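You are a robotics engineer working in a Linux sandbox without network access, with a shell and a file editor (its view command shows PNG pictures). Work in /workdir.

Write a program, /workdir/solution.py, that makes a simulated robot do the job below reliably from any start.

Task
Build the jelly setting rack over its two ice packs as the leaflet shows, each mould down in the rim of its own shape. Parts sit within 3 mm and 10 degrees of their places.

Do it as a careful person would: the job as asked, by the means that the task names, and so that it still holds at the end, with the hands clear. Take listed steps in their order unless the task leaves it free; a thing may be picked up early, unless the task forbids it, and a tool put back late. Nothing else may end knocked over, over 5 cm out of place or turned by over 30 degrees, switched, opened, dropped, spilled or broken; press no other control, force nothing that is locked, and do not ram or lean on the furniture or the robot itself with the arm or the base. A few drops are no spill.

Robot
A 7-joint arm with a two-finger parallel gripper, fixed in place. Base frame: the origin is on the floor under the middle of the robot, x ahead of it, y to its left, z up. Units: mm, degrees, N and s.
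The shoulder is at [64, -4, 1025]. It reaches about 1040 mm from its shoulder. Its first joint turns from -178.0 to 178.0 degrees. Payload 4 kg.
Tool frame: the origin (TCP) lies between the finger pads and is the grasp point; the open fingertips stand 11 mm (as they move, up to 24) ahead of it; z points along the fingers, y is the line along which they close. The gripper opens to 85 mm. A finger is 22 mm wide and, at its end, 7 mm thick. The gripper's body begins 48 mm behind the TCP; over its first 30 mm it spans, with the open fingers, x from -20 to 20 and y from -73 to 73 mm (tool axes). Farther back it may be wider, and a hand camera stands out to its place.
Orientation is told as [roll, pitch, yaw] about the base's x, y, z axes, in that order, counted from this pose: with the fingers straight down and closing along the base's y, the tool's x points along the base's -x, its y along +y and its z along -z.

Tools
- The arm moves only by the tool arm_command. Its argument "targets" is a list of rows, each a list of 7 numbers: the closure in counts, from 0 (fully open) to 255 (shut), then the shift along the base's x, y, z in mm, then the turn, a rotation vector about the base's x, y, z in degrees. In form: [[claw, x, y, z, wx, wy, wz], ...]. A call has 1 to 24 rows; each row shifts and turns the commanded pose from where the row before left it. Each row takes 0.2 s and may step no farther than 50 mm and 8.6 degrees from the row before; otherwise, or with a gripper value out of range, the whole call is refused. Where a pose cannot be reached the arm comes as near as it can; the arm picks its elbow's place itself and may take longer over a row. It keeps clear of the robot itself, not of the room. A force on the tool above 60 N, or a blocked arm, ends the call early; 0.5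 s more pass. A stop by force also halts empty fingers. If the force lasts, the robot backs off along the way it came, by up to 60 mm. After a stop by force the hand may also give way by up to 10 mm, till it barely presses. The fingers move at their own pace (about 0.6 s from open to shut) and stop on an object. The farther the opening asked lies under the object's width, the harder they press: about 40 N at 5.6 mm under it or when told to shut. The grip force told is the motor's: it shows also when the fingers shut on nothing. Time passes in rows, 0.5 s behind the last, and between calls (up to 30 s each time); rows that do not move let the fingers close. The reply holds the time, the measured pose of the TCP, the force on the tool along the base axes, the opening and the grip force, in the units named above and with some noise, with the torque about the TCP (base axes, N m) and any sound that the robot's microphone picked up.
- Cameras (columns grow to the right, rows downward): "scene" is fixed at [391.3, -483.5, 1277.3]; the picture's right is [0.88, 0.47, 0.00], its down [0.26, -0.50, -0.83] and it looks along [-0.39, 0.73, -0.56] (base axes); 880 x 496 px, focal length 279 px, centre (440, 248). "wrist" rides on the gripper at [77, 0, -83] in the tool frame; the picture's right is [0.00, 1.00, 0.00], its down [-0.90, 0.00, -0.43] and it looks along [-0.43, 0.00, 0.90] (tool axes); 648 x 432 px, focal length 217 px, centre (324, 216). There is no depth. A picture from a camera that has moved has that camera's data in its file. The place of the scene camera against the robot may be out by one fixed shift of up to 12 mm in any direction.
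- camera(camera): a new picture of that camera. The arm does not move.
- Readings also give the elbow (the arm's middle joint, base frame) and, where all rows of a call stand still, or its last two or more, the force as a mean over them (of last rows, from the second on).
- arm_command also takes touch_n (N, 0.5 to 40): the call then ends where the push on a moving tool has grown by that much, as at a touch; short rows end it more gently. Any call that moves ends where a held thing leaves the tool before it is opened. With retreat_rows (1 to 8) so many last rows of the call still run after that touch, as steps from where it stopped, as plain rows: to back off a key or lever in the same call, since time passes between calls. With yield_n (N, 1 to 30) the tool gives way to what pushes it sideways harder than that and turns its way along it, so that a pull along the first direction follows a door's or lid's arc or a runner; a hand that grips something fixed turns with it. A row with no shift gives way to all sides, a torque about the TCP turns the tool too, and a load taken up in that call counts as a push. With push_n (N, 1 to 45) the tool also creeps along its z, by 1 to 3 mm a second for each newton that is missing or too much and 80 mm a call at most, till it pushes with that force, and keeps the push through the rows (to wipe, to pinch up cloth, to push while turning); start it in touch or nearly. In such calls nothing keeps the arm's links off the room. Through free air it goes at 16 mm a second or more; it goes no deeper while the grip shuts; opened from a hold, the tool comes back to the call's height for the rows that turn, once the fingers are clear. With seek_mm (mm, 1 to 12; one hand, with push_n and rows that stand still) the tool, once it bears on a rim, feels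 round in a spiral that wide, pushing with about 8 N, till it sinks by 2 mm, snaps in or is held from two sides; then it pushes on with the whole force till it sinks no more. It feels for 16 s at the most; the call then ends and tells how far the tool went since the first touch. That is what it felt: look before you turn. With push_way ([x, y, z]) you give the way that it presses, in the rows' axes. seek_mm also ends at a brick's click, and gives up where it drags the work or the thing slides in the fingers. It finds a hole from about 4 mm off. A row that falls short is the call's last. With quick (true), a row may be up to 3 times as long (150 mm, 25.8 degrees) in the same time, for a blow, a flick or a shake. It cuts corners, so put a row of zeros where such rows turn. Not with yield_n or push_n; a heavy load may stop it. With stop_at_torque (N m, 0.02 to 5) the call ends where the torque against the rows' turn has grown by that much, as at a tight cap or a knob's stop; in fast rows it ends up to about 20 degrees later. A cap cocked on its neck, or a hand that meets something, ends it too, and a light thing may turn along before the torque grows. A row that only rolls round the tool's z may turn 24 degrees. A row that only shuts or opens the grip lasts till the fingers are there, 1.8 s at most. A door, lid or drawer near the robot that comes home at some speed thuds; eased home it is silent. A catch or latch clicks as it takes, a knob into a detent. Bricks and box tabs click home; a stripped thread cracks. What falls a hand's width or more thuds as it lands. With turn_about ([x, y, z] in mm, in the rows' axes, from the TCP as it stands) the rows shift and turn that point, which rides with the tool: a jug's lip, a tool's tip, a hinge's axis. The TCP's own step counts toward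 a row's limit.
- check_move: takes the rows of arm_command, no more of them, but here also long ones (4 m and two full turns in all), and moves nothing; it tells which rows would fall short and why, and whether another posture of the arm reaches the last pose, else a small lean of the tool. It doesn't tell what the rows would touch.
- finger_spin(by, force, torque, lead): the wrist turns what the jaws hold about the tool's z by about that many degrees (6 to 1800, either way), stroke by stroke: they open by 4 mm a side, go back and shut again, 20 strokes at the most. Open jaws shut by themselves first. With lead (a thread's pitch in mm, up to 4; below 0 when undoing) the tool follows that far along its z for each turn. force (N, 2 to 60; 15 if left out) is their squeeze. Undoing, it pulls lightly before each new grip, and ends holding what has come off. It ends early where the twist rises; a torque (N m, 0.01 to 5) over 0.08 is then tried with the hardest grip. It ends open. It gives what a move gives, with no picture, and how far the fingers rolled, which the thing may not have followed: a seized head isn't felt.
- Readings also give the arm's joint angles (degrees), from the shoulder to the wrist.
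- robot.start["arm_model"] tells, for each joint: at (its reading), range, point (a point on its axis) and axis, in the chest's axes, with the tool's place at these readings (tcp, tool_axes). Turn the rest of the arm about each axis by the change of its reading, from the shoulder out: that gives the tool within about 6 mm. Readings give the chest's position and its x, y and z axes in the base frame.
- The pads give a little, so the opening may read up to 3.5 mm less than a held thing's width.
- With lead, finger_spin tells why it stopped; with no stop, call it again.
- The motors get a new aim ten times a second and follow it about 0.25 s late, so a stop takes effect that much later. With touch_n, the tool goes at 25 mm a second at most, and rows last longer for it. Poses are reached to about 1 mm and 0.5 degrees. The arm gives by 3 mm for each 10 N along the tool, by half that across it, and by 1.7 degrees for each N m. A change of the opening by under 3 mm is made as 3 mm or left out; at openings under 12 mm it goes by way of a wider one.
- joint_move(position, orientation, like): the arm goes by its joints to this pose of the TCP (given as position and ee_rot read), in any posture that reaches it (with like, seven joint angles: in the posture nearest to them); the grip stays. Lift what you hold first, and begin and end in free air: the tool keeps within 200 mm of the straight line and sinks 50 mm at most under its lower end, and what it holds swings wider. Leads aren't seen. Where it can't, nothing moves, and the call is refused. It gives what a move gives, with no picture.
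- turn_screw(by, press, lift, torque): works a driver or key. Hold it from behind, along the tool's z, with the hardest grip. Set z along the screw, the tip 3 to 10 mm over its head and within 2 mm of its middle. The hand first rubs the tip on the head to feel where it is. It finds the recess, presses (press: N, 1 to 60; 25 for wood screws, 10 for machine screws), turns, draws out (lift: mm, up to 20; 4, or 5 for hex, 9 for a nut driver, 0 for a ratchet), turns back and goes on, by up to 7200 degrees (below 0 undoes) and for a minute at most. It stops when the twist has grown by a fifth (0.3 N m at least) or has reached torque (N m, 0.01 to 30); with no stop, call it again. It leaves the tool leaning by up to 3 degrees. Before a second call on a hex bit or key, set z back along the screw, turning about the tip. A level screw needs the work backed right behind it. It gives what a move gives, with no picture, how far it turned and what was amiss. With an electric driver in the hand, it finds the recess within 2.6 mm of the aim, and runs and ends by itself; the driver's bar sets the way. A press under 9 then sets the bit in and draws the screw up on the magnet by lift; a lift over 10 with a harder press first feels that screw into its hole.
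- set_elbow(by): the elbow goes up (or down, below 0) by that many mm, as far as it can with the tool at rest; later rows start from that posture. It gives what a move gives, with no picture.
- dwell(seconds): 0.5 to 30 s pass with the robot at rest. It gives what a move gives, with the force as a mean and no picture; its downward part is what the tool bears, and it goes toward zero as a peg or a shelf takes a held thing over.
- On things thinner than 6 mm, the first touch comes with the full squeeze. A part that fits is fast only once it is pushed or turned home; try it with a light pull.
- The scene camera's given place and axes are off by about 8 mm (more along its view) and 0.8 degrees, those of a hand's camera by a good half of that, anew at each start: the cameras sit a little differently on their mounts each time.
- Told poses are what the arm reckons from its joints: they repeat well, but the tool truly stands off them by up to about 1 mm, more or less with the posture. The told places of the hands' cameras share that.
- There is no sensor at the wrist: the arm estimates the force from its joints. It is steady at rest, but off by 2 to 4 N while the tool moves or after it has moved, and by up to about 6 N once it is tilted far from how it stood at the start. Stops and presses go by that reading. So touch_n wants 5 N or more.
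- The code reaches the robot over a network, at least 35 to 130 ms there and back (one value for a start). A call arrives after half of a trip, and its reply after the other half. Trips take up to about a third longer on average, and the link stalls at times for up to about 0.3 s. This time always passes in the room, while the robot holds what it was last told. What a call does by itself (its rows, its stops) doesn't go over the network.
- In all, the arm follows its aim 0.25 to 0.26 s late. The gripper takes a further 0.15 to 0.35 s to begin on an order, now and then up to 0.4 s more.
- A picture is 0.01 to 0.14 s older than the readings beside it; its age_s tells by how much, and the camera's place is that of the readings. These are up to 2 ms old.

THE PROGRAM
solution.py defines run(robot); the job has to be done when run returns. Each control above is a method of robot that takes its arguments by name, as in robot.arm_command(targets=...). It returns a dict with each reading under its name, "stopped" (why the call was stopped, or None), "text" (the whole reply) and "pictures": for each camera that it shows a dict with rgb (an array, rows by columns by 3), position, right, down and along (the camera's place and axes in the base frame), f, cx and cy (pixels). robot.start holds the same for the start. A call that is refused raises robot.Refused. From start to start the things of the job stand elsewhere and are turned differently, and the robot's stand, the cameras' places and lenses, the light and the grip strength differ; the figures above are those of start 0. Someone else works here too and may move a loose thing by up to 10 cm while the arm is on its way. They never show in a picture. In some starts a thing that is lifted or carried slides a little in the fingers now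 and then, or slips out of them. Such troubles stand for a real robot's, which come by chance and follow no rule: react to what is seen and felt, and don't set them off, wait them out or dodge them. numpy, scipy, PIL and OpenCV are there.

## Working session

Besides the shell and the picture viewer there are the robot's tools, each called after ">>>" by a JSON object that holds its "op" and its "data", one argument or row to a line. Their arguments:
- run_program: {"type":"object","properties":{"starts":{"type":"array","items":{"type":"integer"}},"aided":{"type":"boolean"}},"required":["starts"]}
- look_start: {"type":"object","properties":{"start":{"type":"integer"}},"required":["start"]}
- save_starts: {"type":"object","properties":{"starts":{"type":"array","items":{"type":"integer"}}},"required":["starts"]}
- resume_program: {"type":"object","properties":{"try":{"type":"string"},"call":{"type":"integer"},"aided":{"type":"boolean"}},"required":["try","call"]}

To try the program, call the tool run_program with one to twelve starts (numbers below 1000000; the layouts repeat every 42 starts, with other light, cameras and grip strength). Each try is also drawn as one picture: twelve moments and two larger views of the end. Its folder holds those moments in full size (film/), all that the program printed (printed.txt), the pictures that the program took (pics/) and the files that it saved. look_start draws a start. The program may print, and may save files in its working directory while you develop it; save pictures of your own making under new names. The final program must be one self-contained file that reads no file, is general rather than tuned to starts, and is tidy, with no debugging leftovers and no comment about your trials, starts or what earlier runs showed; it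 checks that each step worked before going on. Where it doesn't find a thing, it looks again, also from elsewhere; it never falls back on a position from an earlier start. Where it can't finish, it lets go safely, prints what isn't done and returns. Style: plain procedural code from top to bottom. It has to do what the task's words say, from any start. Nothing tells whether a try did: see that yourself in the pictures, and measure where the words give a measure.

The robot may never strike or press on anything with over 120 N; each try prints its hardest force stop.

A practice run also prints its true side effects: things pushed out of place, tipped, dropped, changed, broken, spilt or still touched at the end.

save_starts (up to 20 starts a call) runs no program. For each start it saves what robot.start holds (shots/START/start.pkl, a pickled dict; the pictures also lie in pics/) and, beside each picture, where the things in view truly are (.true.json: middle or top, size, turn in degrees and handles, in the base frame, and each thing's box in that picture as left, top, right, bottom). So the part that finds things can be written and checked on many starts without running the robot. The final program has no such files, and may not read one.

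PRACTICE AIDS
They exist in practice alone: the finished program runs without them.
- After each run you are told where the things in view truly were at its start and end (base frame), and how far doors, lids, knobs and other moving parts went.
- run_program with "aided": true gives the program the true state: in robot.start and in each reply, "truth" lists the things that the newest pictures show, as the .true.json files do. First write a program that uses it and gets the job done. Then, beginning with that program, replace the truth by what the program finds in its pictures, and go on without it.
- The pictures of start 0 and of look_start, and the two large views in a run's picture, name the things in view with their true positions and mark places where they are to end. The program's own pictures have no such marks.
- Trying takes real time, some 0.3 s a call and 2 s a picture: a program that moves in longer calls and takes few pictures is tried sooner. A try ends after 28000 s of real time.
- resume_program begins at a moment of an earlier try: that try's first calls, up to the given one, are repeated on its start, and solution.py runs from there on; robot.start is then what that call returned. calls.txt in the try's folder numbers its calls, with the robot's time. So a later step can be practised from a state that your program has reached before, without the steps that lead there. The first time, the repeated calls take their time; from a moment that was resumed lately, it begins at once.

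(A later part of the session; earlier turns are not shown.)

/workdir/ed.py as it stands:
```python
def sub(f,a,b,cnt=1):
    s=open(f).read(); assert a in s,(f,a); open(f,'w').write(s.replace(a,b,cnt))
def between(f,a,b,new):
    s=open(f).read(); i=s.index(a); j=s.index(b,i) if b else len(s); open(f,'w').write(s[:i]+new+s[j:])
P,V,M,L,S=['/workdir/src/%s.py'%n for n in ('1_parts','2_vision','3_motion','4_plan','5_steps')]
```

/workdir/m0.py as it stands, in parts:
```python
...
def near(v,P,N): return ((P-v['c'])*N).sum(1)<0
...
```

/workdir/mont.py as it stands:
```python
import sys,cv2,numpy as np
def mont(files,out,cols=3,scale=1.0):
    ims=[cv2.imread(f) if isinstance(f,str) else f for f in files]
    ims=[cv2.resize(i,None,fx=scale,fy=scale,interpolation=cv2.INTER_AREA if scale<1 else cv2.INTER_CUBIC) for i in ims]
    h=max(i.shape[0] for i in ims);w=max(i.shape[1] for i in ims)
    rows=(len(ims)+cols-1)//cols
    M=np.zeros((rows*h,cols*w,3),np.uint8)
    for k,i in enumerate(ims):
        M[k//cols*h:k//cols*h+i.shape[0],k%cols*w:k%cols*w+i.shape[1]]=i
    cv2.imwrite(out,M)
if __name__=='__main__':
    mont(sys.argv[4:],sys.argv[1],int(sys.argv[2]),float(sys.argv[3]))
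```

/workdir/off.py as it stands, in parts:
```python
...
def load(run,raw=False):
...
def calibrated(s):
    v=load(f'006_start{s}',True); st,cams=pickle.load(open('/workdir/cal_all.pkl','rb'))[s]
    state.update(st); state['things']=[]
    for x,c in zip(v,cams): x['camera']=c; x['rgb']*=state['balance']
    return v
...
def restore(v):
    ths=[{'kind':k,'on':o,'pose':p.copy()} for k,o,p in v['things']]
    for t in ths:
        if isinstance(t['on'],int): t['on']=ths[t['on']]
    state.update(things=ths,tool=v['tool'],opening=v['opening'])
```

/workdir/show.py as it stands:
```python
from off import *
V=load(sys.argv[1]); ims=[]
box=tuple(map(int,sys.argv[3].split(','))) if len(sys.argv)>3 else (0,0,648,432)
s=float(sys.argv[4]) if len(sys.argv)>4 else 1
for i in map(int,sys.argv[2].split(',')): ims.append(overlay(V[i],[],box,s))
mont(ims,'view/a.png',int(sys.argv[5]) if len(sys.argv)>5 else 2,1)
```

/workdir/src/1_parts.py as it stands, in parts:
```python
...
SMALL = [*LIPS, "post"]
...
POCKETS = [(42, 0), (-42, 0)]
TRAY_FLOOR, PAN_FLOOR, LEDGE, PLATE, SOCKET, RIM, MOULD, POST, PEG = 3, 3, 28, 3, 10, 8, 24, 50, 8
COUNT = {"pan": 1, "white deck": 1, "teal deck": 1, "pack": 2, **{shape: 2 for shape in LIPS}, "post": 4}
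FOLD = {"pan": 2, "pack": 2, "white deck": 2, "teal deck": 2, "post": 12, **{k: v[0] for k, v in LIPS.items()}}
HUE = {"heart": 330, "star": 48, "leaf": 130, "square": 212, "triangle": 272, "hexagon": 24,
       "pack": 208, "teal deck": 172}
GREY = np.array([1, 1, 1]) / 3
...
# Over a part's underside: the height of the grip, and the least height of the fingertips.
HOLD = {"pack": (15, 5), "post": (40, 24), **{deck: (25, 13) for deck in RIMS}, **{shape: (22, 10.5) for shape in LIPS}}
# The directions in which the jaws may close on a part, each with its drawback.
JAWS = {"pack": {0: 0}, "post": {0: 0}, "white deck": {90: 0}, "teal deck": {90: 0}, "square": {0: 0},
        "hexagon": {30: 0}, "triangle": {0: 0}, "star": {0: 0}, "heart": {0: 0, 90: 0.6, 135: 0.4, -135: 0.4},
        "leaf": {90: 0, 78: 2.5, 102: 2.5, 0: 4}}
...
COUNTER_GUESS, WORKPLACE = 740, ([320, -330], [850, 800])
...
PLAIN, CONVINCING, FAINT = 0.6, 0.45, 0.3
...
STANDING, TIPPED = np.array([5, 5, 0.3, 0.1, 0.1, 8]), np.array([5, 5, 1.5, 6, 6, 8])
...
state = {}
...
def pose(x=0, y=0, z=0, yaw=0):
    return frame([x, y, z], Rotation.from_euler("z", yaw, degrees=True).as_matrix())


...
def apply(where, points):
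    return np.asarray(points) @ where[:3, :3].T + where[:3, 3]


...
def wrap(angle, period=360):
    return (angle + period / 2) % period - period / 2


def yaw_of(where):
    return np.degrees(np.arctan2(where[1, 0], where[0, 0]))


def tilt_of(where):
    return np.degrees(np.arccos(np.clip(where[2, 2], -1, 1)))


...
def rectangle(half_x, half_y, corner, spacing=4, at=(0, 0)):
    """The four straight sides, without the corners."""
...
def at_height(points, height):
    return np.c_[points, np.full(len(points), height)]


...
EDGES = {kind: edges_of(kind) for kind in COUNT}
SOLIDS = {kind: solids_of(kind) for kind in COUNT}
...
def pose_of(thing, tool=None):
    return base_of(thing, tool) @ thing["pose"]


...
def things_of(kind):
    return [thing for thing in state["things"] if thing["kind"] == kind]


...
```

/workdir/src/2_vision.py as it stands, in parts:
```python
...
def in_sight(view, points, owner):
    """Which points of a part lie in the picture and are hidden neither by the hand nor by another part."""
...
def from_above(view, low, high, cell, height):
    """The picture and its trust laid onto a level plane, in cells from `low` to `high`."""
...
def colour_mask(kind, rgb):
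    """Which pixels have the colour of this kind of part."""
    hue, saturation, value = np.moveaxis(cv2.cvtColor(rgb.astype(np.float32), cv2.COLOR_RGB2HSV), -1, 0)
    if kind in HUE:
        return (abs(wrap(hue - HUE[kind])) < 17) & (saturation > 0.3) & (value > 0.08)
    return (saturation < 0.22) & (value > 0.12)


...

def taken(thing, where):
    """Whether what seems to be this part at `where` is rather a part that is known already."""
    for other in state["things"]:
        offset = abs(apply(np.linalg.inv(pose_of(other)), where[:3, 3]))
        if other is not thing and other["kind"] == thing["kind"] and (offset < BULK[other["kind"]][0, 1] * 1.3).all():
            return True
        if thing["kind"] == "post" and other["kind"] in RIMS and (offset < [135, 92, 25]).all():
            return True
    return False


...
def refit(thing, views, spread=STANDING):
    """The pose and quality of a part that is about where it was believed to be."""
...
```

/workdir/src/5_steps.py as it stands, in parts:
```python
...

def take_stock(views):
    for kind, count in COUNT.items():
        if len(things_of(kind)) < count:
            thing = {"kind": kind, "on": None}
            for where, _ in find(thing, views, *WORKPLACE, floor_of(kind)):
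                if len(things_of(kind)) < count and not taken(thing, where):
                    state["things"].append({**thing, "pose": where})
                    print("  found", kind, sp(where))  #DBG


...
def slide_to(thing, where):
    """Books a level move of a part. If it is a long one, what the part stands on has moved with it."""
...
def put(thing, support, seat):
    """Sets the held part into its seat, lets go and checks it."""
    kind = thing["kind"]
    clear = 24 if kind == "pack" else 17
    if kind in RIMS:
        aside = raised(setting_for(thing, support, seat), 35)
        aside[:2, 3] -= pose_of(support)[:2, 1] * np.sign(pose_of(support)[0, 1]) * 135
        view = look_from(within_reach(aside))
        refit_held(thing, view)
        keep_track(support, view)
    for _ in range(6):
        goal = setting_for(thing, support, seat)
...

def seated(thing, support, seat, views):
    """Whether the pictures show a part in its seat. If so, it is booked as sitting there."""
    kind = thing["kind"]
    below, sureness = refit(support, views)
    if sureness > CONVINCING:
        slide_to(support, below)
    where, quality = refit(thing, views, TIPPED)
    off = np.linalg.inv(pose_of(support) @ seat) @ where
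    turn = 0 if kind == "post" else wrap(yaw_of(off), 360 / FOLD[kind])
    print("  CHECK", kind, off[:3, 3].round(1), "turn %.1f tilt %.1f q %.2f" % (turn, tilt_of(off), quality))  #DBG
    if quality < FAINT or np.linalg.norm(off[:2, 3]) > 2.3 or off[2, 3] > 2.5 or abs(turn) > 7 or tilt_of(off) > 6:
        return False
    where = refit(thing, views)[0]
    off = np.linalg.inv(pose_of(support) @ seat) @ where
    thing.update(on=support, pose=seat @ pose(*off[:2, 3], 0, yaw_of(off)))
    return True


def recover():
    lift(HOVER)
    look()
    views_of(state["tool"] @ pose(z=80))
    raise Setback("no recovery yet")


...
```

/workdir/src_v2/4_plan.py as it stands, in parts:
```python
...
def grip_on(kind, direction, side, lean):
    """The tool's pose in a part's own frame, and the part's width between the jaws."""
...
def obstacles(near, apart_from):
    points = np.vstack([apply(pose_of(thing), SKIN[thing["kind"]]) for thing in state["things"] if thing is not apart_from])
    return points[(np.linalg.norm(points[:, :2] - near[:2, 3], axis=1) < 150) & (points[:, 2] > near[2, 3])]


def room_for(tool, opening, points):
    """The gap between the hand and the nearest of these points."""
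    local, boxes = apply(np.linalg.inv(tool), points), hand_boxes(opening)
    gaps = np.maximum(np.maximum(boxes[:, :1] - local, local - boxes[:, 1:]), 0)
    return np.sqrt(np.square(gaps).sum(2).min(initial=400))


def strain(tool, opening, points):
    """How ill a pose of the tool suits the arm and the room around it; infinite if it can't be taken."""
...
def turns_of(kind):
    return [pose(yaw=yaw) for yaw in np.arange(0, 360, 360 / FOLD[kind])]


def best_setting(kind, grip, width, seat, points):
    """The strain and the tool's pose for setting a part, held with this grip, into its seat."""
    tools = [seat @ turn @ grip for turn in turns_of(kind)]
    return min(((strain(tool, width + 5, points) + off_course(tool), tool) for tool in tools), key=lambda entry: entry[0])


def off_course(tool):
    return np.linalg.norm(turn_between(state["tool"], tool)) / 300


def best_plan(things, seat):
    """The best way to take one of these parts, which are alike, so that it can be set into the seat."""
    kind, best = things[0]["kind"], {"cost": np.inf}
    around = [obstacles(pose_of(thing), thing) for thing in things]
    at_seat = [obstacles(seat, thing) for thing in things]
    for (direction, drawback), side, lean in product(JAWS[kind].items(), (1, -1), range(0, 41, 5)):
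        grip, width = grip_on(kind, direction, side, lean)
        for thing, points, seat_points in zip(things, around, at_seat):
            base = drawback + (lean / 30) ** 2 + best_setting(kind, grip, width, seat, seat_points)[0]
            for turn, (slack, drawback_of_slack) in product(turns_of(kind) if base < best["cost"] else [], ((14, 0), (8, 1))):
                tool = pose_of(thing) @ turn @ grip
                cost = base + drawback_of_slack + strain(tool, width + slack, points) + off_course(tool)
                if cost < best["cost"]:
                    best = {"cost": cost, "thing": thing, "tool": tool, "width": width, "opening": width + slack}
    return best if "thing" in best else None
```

View /workdir/view/a.png

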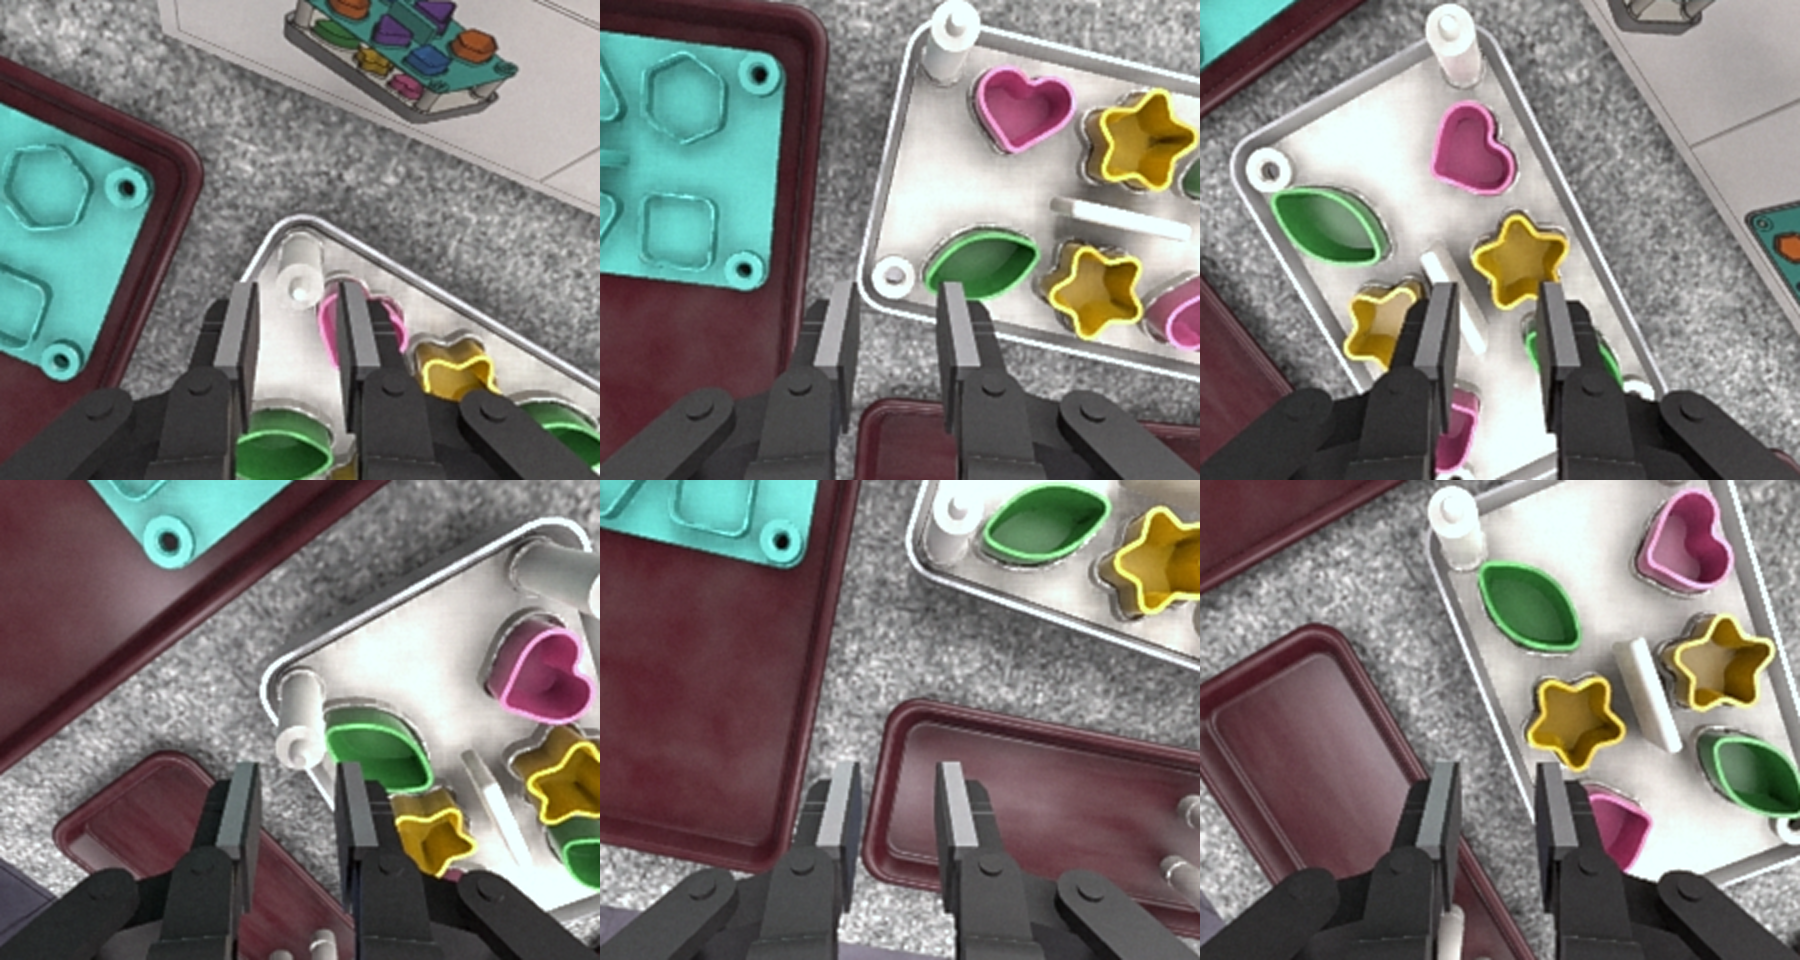

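```bash
cd /workdir && grep -E "refit post|REPLY" runs/008_start3/printed.txt | cut -c1-420 | head -24; cat > t7.py <<'E'
from off import *
V=load('008_start3')
for i in (8,11,12,15,16,17,21,47,48,53):
    tr=V[i]['truth']; tr=tr['things'] if isinstance(tr,dict) else tr
    print(i,[(t['name'][-8:],t['centre'],t['yaw'],t['tilt']) for t in tr if 'pack' in t['name'] or 'pan' in t['name'] or 'leg' in t['name'] or 'tray' in t['name']])
E
python3 t7.py; python3 show.py 008_start3 10,11,14,15,18,19 174,100,474,340 2 3
```

```text
    refit post (508.8 215.2 753.2 y-0.1 t0.0) -> (509.0 215.9 753.7 y-4.1 t0.1) q 0.73 [8]
    refit post (507.8 173.3 753.2 y-0.1 t0.0) -> (508.1 174.1 753.6 y0.0 t0.1) q 0.72 [8]
    REPLY 96.2 stopped in row 6: the force on the tool changed by as much as was asked; the commanded pose now lies on the row's line, as far along as the tool got [0.0, -1.0, 0.2] 50.2 []
    refit post (508.8 215.2 753.2 y-0.1 t0.0) -> (508.9 215.5 753.3 y-0.0 t0.1) q 0.60 [12]
    refit post (468.9 215.7 753.2 y-0.0 t0.0) -> (468.3 215.5 752.9 y-0.0 t0.1) q 0.77 [12]
    REPLY 118.6 stopped in row 7: the force on the tool changed by as much as was asked; the commanded pose now lies on the row's line, as far along as the tool got [0.5, -1.4, 3.7] 50.2 []
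    REPLY 151.7 stopped in row 6: the force on the tool changed by as much as was asked; the commanded pose now lies on the row's line, as far along as the tool got [2.4, -0.7, 1.6] 7.9 []
    refit post (467.9 174.2 753.2 y-0.1 t0.0) -> (468.0 169.6 753.3 y-4.1 t0.0) q 0.72 [46]
    refit post (508.8 215.2 753.2 y-0.1 t0.0) -> (508.8 210.2 753.4 y3.9 t0.0) q 0.63 [46]
    refit post (507.8 173.3 753.2 y-0.1 t0.0) -> (507.8 168.9 753.4 y-4.1 t0.0) q 0.68 [46]
    refit post (468.9 215.7 753.2 y-0.0 t0.0) -> (469.1 211.6 753.4 y3.9 t0.0) q 0.71 [46]
    refit post (468.0 169.6 753.2 y-0.1 t0.0) -> (468.0 169.3 753.3 y-0.1 t0.0) q 0.67 [47]
    refit post (508.8 210.2 753.2 y-0.1 t0.0) -> (508.8 210.2 753.4 y-0.1 t0.0) q 0.61 [47]
    refit post (507.8 168.9 753.2 y-0.1 t0.0) -> (507.9 168.7 753.4 y3.9 t0.0) q 0.73 [47]
    refit post (469.1 211.6 753.2 y-0.0 t0.0) -> (469.2 211.4 753.5 y3.9 t0.0) q 0.63 [47]
    refit post (468.0 169.3 753.2 y-0.1 t0.0) -> (467.6 170.3 753.3 y-0.1 t0.0) q 0.66 [48]
    refit post (738.6 375.3 777.7 y-8.2 t0.4) -> (741.0 376.3 778.0 y-0.2 t2.2) q 0.65 [50]
    refit post (738.6 375.3 777.7 y-8.2 t0.4) -> (737.7 373.5 778.7 y-16.2 t2.3) q 0.79 [51, 52]
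    refit post (738.6 375.3 777.7 y-8.2 t0.4) -> (738.9 375.2 778.2 y-16.2 t0.0) q 0.78 [51, 52]
    refit post (507.8 168.9 753.2 y-0.1 t0.0) -> (507.6 169.1 753.1 y-0.1 t0.0) q 0.73 [53]
    refit post (508.8 210.2 753.2 y-0.1 t0.0) -> (508.8 210.7 753.4 y-0.1 t0.0) q 0.59 [53]
    refit post (469.1 211.6 753.2 y-0.0 t0.0) -> (469.0 212.0 753.4 y-0.0 t0.0) q 0.69 [53]
    refit post (507.6 169.1 753.2 y-0.1 t0.0) -> (507.6 169.2 753.2 y-0.1 t0.1) q 0.71 [54]
    refit post (630.0 391.7 777.9 y-8.5 t0.1) -> (631.4 393.9 779.6 y-8.5 t2.3) q 0.73 [56]
8 [('ice pan', [671.0, 285.0, 759.0], -99.0, 0), ('ice pack', [493.0, 363.0, 753.0], -91.0, 0), ('ice pack', [491.0, 287.0, 753.0], -91.0, 0)]
11 [('ice pan', [671.0, 285.0, 759.0], -99.0, 0), ('ice pack', [493.0, 363.0, 753.0], -91.0, 0), ('ice pack', [677.0, 327.0, 755.0], -98.0, 0)]
12 [('ice pan', [671.0, 285.0, 759.0], -99.0, 0), ('ice pack', [493.0, 363.0, 753.0], -91.0, 0), ('ice pack', [677.0, 327.0, 755.0], -98.0, 0)]
15 [('ice pan', [671.0, 285.0, 759.0], -99.0, 0), ('ice pack', [665.0, 243.0, 755.0], -98.0, 0), ('ice pack', [677.0, 327.0, 755.0], -98.0, 0)]
16 [('ice pan', [671.0, 285.0, 759.0], -99.0, 0), ('ice pack', [665.0, 243.0, 755.0], -98.0, 0), ('ice pack', [677.0, 327.0, 755.0], -98.0, 0)]
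17 [('ice pan', [671.0, 285.0, 759.0], -99.0, 0), ('ice pack', [665.0, 243.0, 755.0], -98.0, 0), ('ice pack', [677.0, 327.0, 755.0], -98.0, 0)]
21 [('ice pan', [671.0, 285.0, 759.0], -99.0, 0), ('ice pack', [665.0, 243.0, 755.0], -98.0, 0), ('ice pack', [677.0, 327.0, 755.0], -98.0, 0)]
47 [('ice pan', [671.0, 285.0, 759.0], -99.0, 0), ('ice pack', [665.0, 243.0, 755.0], -98.0, 0), ('ice pack', [677.0, 327.0, 755.0], -98.0, 0)]
48 [('ice pan', [671.0, 285.0, 759.0], -99.0, 0), ('ice pack', [665.0, 243.0, 755.0], -98.0, 0), ('ice pack', [677.0, 327.0, 755.0], -98.0, 0)]
53 [('ice pan', [671.0, 285.0, 759.0], -99.0, 0), ('ice pack', [665.0, 243.0, 755.0], -98.0, 0), ('ice pack', [677.0, 327.0, 755.0], -98.0, 0)]
```

View /workdir/view/a.png

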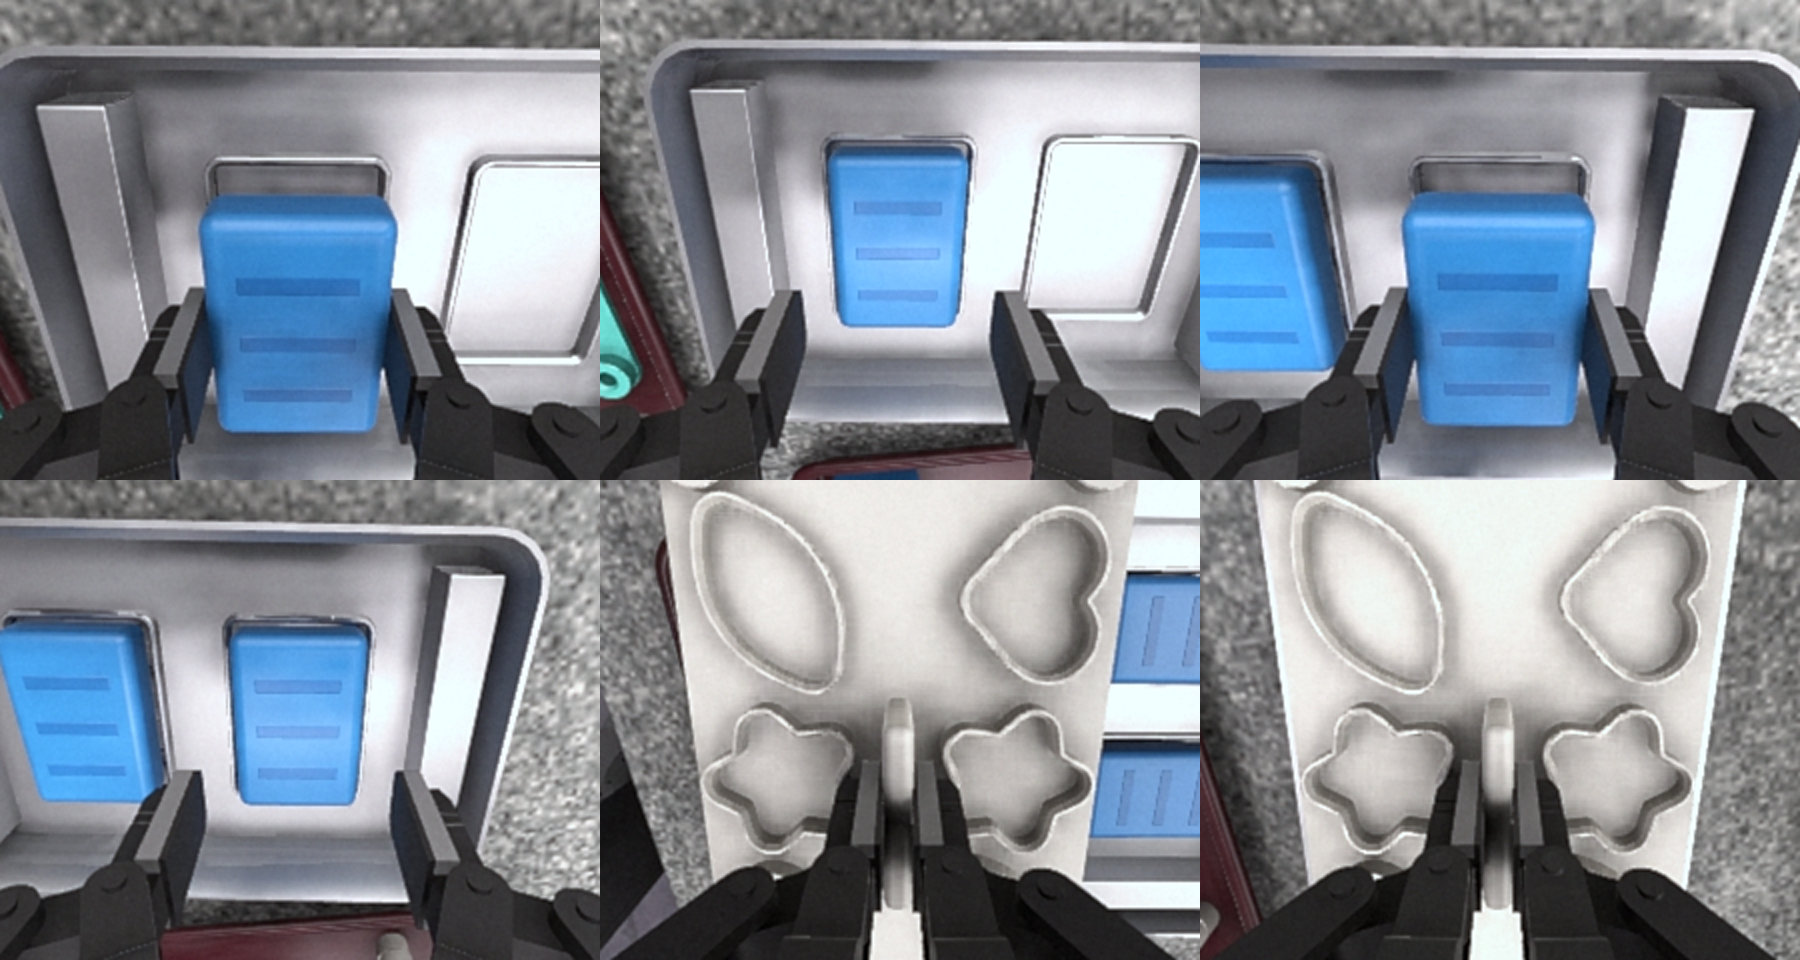

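```bash
cd /workdir && cat > t7.py <<'E'
from off import *
import io,contextlib
V=load('008_start3')
for i in range(8,47):
    v=V[i]; restore(v); out=[]
    for t in things_of('post'):
        if in_sight(v,apply(pose_of(t),EDGES['post']['points']),t).mean()>.8:
            with contextlib.redirect_stdout(io.StringIO()): w,q=refit(t,[v])
            out.append('%s q%.2f'%((w[:2,3]-pose_of(t)[:2,3]).round(1),q))
    if out: print(i,v['tool'][:3,3].round(),out)
E
python3 t7.py; sed -n '/STEP white deck/,/STEP star/p' runs/008_start3/printed.txt | grep travel; python3 show.py 008_start3 12,13,18,21 0,0,648,432 1.2 2
```

```text
8 [490. 288. 809.] ['[0.2 0.7] q0.73', '[0.2 0.8] q0.72']
9 [490. 287. 769.] ['[-0.1  0.1] q0.56']
12 [492. 363. 809.] ['[0.2 0.3] q0.60', '[-0.6 -0.2] q0.77']
21 [669. 283. 856.] ['[ 0.8 -3.8] q0.81']
22 [639.  19. 816.] ['[1.1 0.1] q0.04']
32 [697. 224. 822.] ['[0.4 0.1] q0.24', '[-0.   0.5] q0.13']
33 [697. 223. 855.] ['[ 0.8 -4.7] q0.60', '[ 1.2 -4.3] q0.56']
37 [642. 349. 857.] ['[ 0.4 -4.7] q0.67']
38 [494.   2. 818.] ['[ 0.3 -4.7] q0.58']
44 [625. 233. 823.] ['[-0.1 -4.6] q0.86', '[-0.2  0.7] q0.16']
45 [624. 232. 854.] ['[-0.1 -4.9] q0.83', '[-0.1 -4. ] q0.76']
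46 [466. 173. 843.] ['[-0. -5.] q0.63', '[-0.  -4.3] q0.68', '[ 0.1 -4.6] q0.72', '[ 0.2 -4.1] q0.71']
    travel [525.  577.6 822. ] [87. 10.  0.] reach 706 miss 0.3 [42.1, 70.4, -28.9, 31.4, 22.2, 73.3, 31.1]
    travel [536.4 303.7 865.9] [81. 10. -0.] reach 550 miss 1.2 [9.3, 44.9, -33.9, 83.0, 20.3, 52.1, 36.2]
    travel [669.6 283.2 824. ] [81. 10. -0.] reach 651 miss 0.5 [8.6, 61.1, -31.9, 55.2, 21.3, 63.3, 48.5]
    travel [669.3 282.3 820.6] [81. 12. -0.] reach 645 miss 0.6 [6.9, 61.1, -33.6, 57.6, 22.1, 60.5, 48.5]
```

View /workdir/view/a.png

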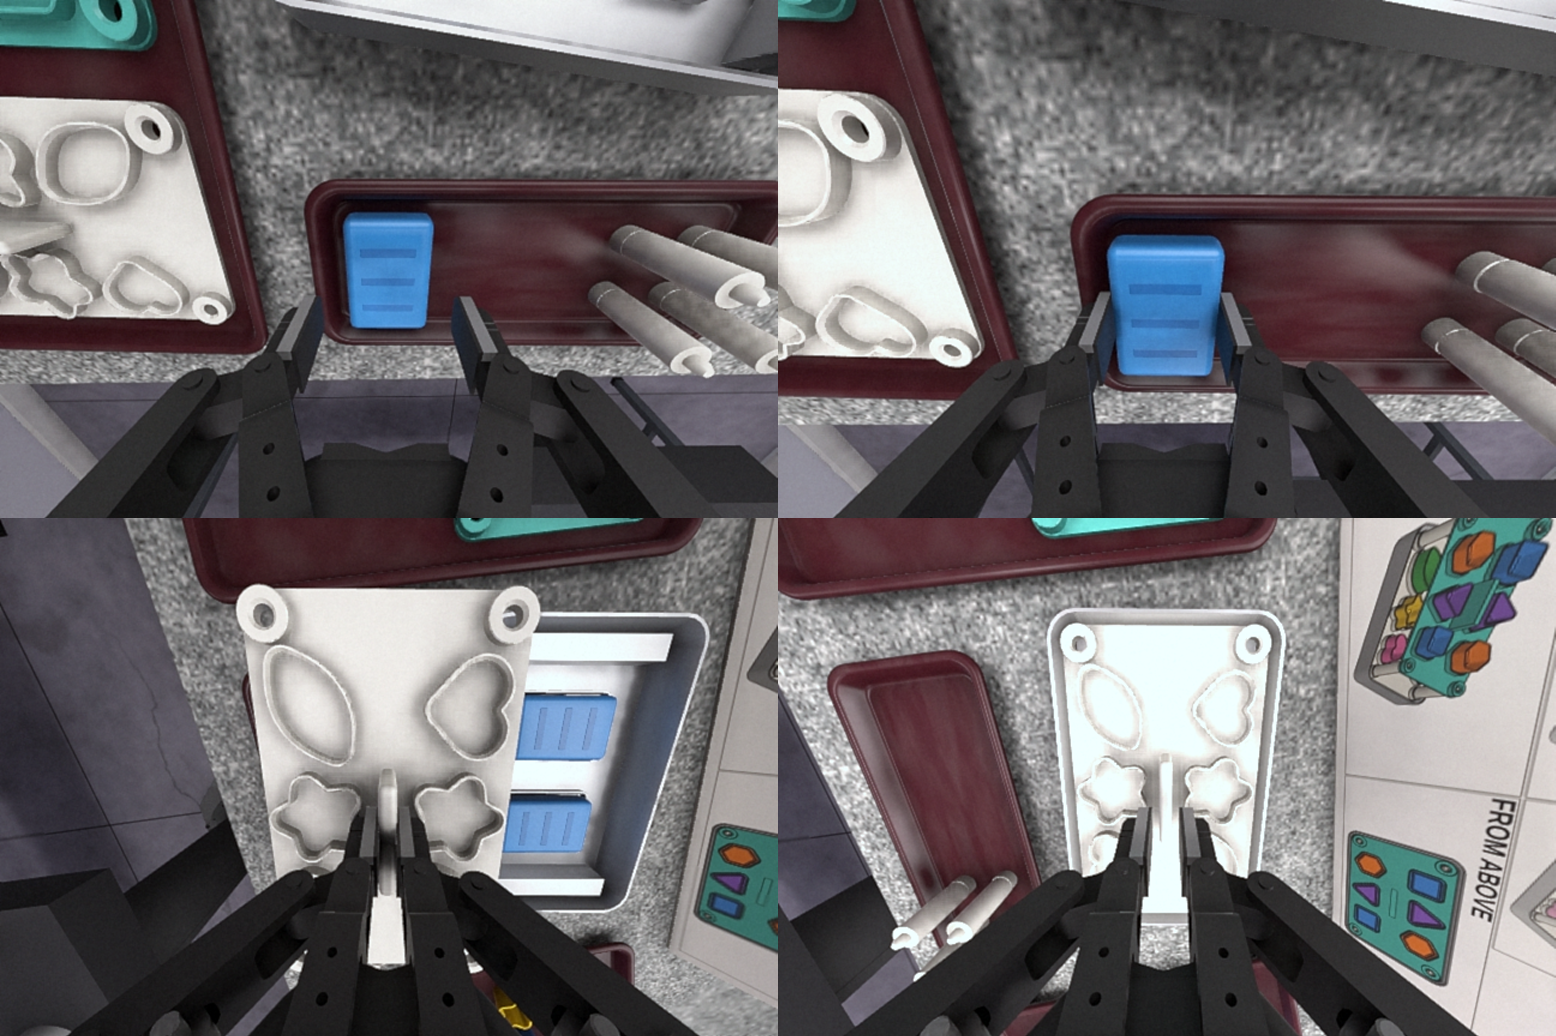

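```bash
cd /workdir && cat > t7.py <<'E'
from off import *
V=load('008_start3')
ims=[]
for z in (758,743):
  for i in (12,21,57):
    v=V[i]
    rgb,tr=from_above(v,(420,300),(570,430),0.3,z)
    im=np.clip(rgb[::-1,:,::-1]*400,0,255).astype(np.uint8).copy()
    for y in range(300,431,10): cv2.line(im,(0,int(im.shape[0]-1-(y-300)/.3)),(25 if y%50 else 60,int(im.shape[0]-1-(y-300)/.3)),(0,255,0),1)
    for x in range(420,571,10): cv2.line(im,(int((x-420)/.3),0),(int((x-420)/.3),25 if x%50 else 60),(0,255,0),1)
    ims.append(im)
mont(ims,'view/a.png',3,1)
E
python3 t7.py
```

```text
(no output)
```

View /workdir/view/a.png

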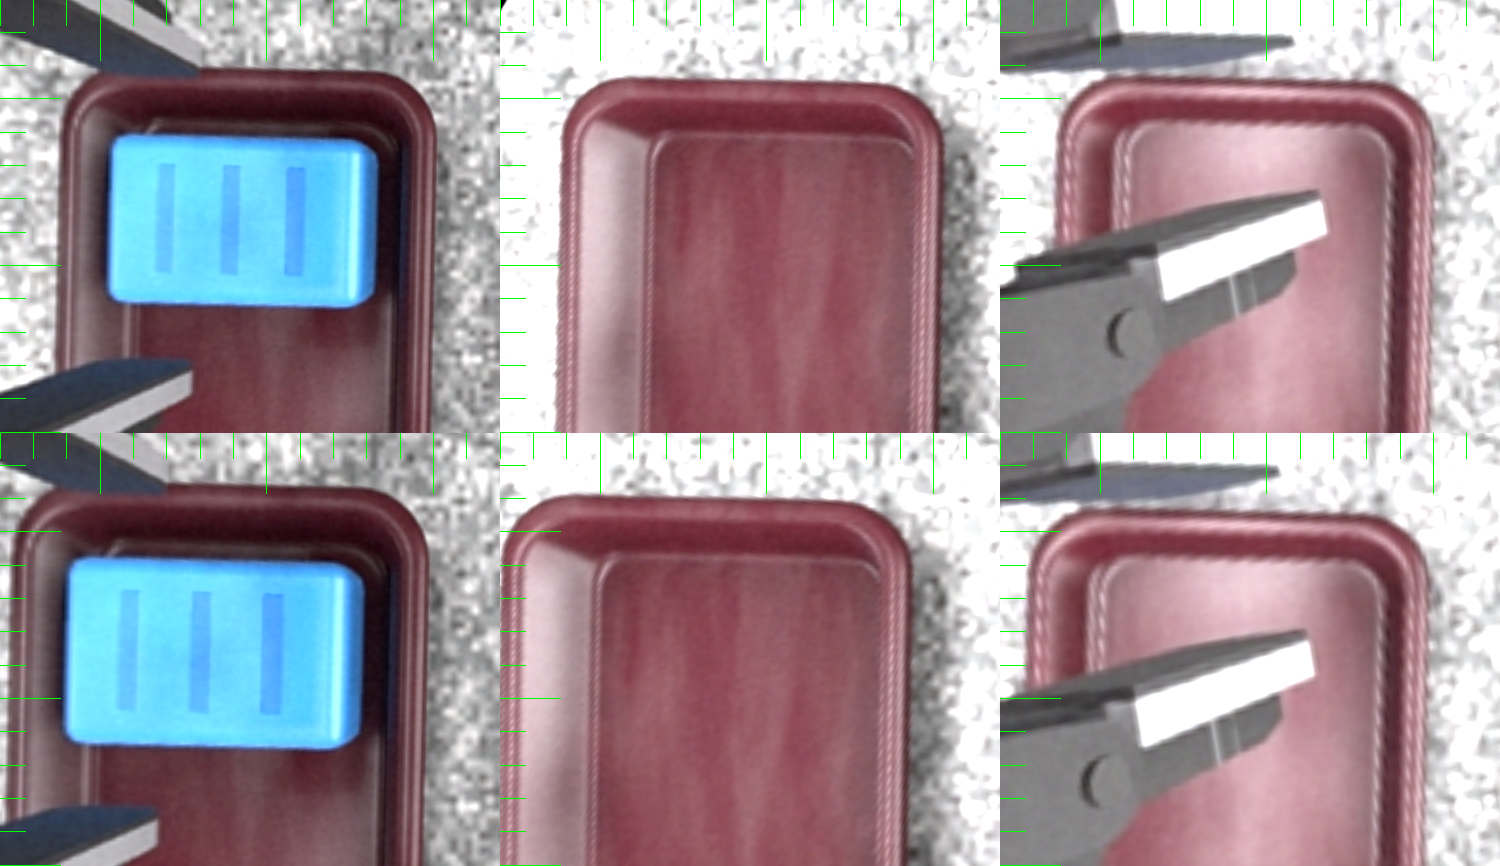

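```bash
cd /workdir && python3 - <<'E'
from ed import *
sub(P,'PEG = 3, 3, 28,','PEG = 3, 5, 28,')
sub(P,'HOLD = {"pack": (15, 5)','HOLD = {"pack": (15, 9)')
sub(P,'"pack": 208, "teal deck": 172}','"pack": 208, "teal deck": 172, "tray": 348}')
sub(P,'COUNT = {"pan"','# The wall of a tray: how far in from the outer edge, and how high over the counter.\nTRAY_WALL = [(1, 17), (4, 18), (7, 15), (9, 11), (11, 7)]\nCOUNT = {"pan"')
sub(V,'''def taken(thing, where):''','''def find_trays(views):
    """Each tray as its pose and its half sizes."""
    low, high, votes, weight = np.array(WORKPLACE[0]) - 60, np.array(WORKPLACE[1]) + 60, 0, 0.05
    for view in views:
        rgb, trust = from_above(view, low, high, 1, state["counter"] + TRAY_WALL[0][1])
        votes, weight = votes + trust * colour_mask("tray", cv2.blur(rgb, (3, 3))), weight + trust
    mask = cv2.morphologyEx((votes / weight > 0.45).astype(np.uint8), cv2.MORPH_OPEN, np.ones((3, 3)))
    boxes = [cv2.minAreaRect(outline) for outline in cv2.findContours(mask, cv2.RETR_EXTERNAL, cv2.CHAIN_APPROX_SIMPLE)[0]]
    return [(pose(*(low + middle), state["counter"], turn), np.array(size) / 2) for middle, size, turn in boxes if min(size) > 80]


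def taken(thing, where):''')
sub(L,'''def room_for(''','''def tray_walls(near):
    points = np.vstack([np.zeros((0, 3))] + [apply(where, at_height(rectangle(*(half - inset), 0, 5)[0], height))
                                             for where, half in state["trays"] for inset, height in TRAY_WALL])
    return points[np.linalg.norm(points - near[:3, 3], axis=1) < 80]


def room_for(''')
between(L,'def best_plan(',None,'''def best_plan(things, seat):
    """The best way to take one of these parts, which are alike, so that it can be set into the seat."""
    kind, best = things[0]["kind"], {"cost": np.inf}
    for thing in things:
        start = pose_of(thing)
        points, walls, at_seat = obstacles(start, thing), tray_walls(start), obstacles(seat, thing)
        for (direction, drawback), side, lean in product(JAWS[kind].items(), (1, -1), range(0, 41, 5)):
            grip, width = grip_on(kind, direction, side, lean)
            base = drawback + (lean / 30) ** 2 + best_setting(kind, grip, width, seat, at_seat)[0]
            for turn, slack in product(turns_of(kind) if base < best["cost"] else [], (14, 9, 5)):
                tool = start @ turn @ grip
                cost = base + (14 - slack) ** 2 / 30 + strain(tool, width + slack, points) + off_course(tool)
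                cost += max(0, 2.5 - room_for(tool, width + slack, walls)) ** 2
                if cost < best["cost"]:
                    best = {"cost": cost, "thing": thing, "tool": tool, "width": width, "opening": width + slack}
    return best if "thing" in best else None
''')
sub(S,'''    take_stock(views)
    if len''','''    state["trays"] = find_trays(views)
    take_stock(views)
    if len''')
sub(S,'clear = 24 if kind == "pack" else 17','clear = 17 if kind in SMALL else 30')
between(S,'def seated(','def recover(','''def seated(thing, support, seat, views):
    """Whether the pictures show a part in its seat. If so, it is booked as sitting there."""
    kind = thing["kind"]
    below, sureness = refit(support, views)
    if sureness > CONVINCING:
        slide_to(support, below)
    (where, quality), (level, _) = refit(thing, views, TIPPED), refit(thing, views)
    off, level = (np.linalg.inv(pose_of(support) @ seat) @ found for found in (where, level))
    top = [0, 0, SOLIDS[kind][0][2]]
    miss = apply(off, top) - top
    turn = 0 if kind == "post" else wrap(yaw_of(off), 360 / FOLD[kind])
    print("  CHECK", kind, miss.round(1), "turn %.1f tilt %.1f q %.2f" % (turn, tilt_of(off), quality), level[:3, 3].round(1))  #DBG
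    if quality < FAINT or np.linalg.norm(miss[:2]) > 2.3 or miss[2] > 2.5 or abs(turn) > 7 or tilt_of(off) > 6:
        return False
    thing.update(on=support, pose=seat if kind == "post" else seat @ pose(*level[:2, 3], 0, yaw_of(level)))
    return True


''')
E
cat > t7.py <<'E'
from off import *
ims=[]
for s in (0,1,2,3,5,7,9,10,12,14,16,18):
    v=calibrated(s); T=find_trays(v)
    print(s,[(w[:2,3].round().tolist(),round(yaw_of(w),1),sorted((2*h).round().tolist())) for w,h in T])
E
python3 t7.py
```

```text
0 [([606.0, 606.0], np.float64(80.3), [271.0, 337.0]), ([481.0, 284.0], np.float64(4.9), [114.0, 274.0]), ([608.0, -56.0], np.float64(7.2), [269.0, 335.0])]
1 [([516.0, 607.0], np.float64(85.2), [271.0, 336.0]), ([382.0, 204.0], np.float64(90.0), [112.0, 139.0]), ([515.0, -41.0], np.float64(3.9), [269.0, 335.0])]
2 [([574.0, 647.0], np.float64(87.9), [270.0, 336.0]), ([474.0, 333.0], np.float64(3.4), [113.0, 271.0]), ([612.0, 3.0], np.float64(87.8), [270.0, 334.0])]
3 [([602.0, 574.0], np.float64(87.3), [269.0, 336.0]), ([491.0, 277.0], np.float64(88.6), [113.0, 274.0]), ([609.0, -56.0], np.float64(6.3), [268.0, 334.0])]
5 [([606.0, 586.0], np.float64(2.2), [270.0, 336.0]), ([504.0, 244.0], np.float64(89.2), [110.0, 204.0]), ([606.0, -37.0], np.float64(84.8), [269.0, 335.0])]
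7 [([648.0, 521.0], np.float64(3.1), [267.0, 335.0]), ([528.0, 220.0], np.float64(89.7), [106.0, 267.0]), ([660.0, -109.0], np.float64(2.2), [270.0, 332.0])]
9 [([646.0, 578.0], np.float64(87.5), [270.0, 337.0]), ([544.0, 273.0], np.float64(84.6), [110.0, 269.0]), ([658.0, -43.0], np.float64(1.5), [268.0, 335.0])]
10 [([509.0, 658.0], np.float64(6.3), [270.0, 336.0]), ([378.0, 428.0], np.float64(29.2), [88.0, 139.0]), ([377.0, 256.0], np.float64(85.0), [109.0, 132.0]), ([502.0, 31.0], np.float64(88.9), [266.0, 334.0])]
12 [([570.0, 668.0], np.float64(88.9), [271.0, 338.0]), ([418.0, 369.0], np.float64(1.9), [114.0, 198.0]), ([422.0, 265.0], np.float64(90.0), [113.0, 142.0]), ([560.0, 13.0], np.float64(87.0), [272.0, 334.0])]
14 [([565.0, 564.0], np.float64(0.0), [269.0, 335.0]), ([428.0, 188.0], np.float64(1.5), [114.0, 201.0]), ([557.0, -93.0], np.float64(86.1), [270.0, 334.0])]
16 [([650.0, 466.0], np.float64(89.6), [268.0, 335.0]), ([514.0, 172.0], np.float64(2.4), [113.0, 268.0]), ([657.0, -160.0], np.float64(4.5), [269.0, 334.0])]
18 [([619.0, 521.0], np.float64(89.1), [269.0, 336.0]), ([531.0, 315.0], np.float64(45.3), [90.0, 170.0]), ([670.0, -103.0], np.float64(2.5), [270.0, 334.0])]
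```

```bash
cd /workdir && python3 - <<'E'
from ed import *
sub(V,'''        votes, weight = votes + trust * colour_mask("tray", cv2.blur(rgb, (3, 3))), weight + trust
    mask = cv2.morphologyEx((votes / weight > 0.45).astype(np.uint8), cv2.MORPH_OPEN, np.ones((3, 3)))
''','''        votes, weight = votes + trust * (colour_mask("tray", rgb) | colour_mask("pack", rgb)), weight + trust
    mask = cv2.medianBlur((votes / weight > 0.4).astype(np.uint8), 5)
''')
E
python3 t7.py | sed 's/np.float64//g'
```

```text
0 [([606.0, 606.0], (80.3), [271.0, 338.0]), ([481.0, 284.0], (4.8), [115.0, 274.0]), ([608.0, -56.0], (7.2), [270.0, 336.0])]
1 [([516.0, 607.0], (85.1), [271.0, 337.0]), ([380.0, 357.0], (87.5), [102.0, 111.0]), ([382.0, 221.0], (89.4), [112.0, 173.0]), ([515.0, -41.0], (4.0), [269.0, 335.0]), ([539.0, -371.0], (48.5), [82.0, 114.0])]
2 [([574.0, 647.0], (87.9), [271.0, 336.0]), ([474.0, 332.0], (3.4), [113.0, 271.0]), ([613.0, 3.0], (88.1), [272.0, 334.0]), ([621.0, -333.0], (23.4), [83.0, 119.0])]
3 [([602.0, 574.0], (87.2), [270.0, 336.0]), ([491.0, 277.0], (88.7), [114.0, 274.0]), ([609.0, -56.0], (6.4), [269.0, 334.0]), ([646.0, -346.0], (90.0), [88.0, 113.0])]
5 [([606.0, 586.0], (2.2), [270.0, 337.0]), ([502.0, 278.0], (1.3), [114.0, 272.0]), ([606.0, -37.0], (85.0), [270.0, 335.0]), ([634.0, -334.0], (90.0), [113.0, 117.0])]
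7 [([648.0, 521.0], (3.2), [268.0, 336.0]), ([530.0, 222.0], (90.0), [113.0, 272.0]), ([660.0, -109.0], (2.1), [271.0, 333.0])]
9 [([646.0, 579.0], (87.9), [271.0, 338.0]), ([545.0, 273.0], (84.5), [113.0, 270.0]), ([658.0, -43.0], (1.5), [269.0, 336.0])]
10 [([509.0, 658.0], (6.2), [270.0, 336.0]), ([387.0, 365.0], (86.1), [113.0, 196.0]), ([379.0, 258.0], (83.4), [110.0, 139.0]), ([503.0, 32.0], (88.6), [272.0, 334.0])]
12 [([570.0, 668.0], (89.0), [271.0, 338.0]), ([419.0, 331.0], (1.8), [115.0, 274.0]), ([560.0, 12.0], (86.9), [273.0, 335.0]), ([595.0, -327.0], (75.2), [126.0, 164.0])]
14 [([565.0, 564.0], (0.0), [269.0, 335.0]), ([422.0, 318.0], (81.3), [96.0, 99.0]), ([426.0, 191.0], (90.0), [114.0, 206.0]), ([557.0, -93.0], (86.1), [271.0, 334.0])]
16 [([650.0, 466.0], (89.7), [268.0, 336.0]), ([513.0, 172.0], (2.1), [114.0, 270.0]), ([657.0, -160.0], (4.6), [269.0, 334.0])]
18 [([619.0, 521.0], (89.1), [270.0, 337.0]), ([551.0, 230.0], (85.0), [113.0, 268.0]), ([670.0, -103.0], (2.5), [271.0, 334.0])]
```

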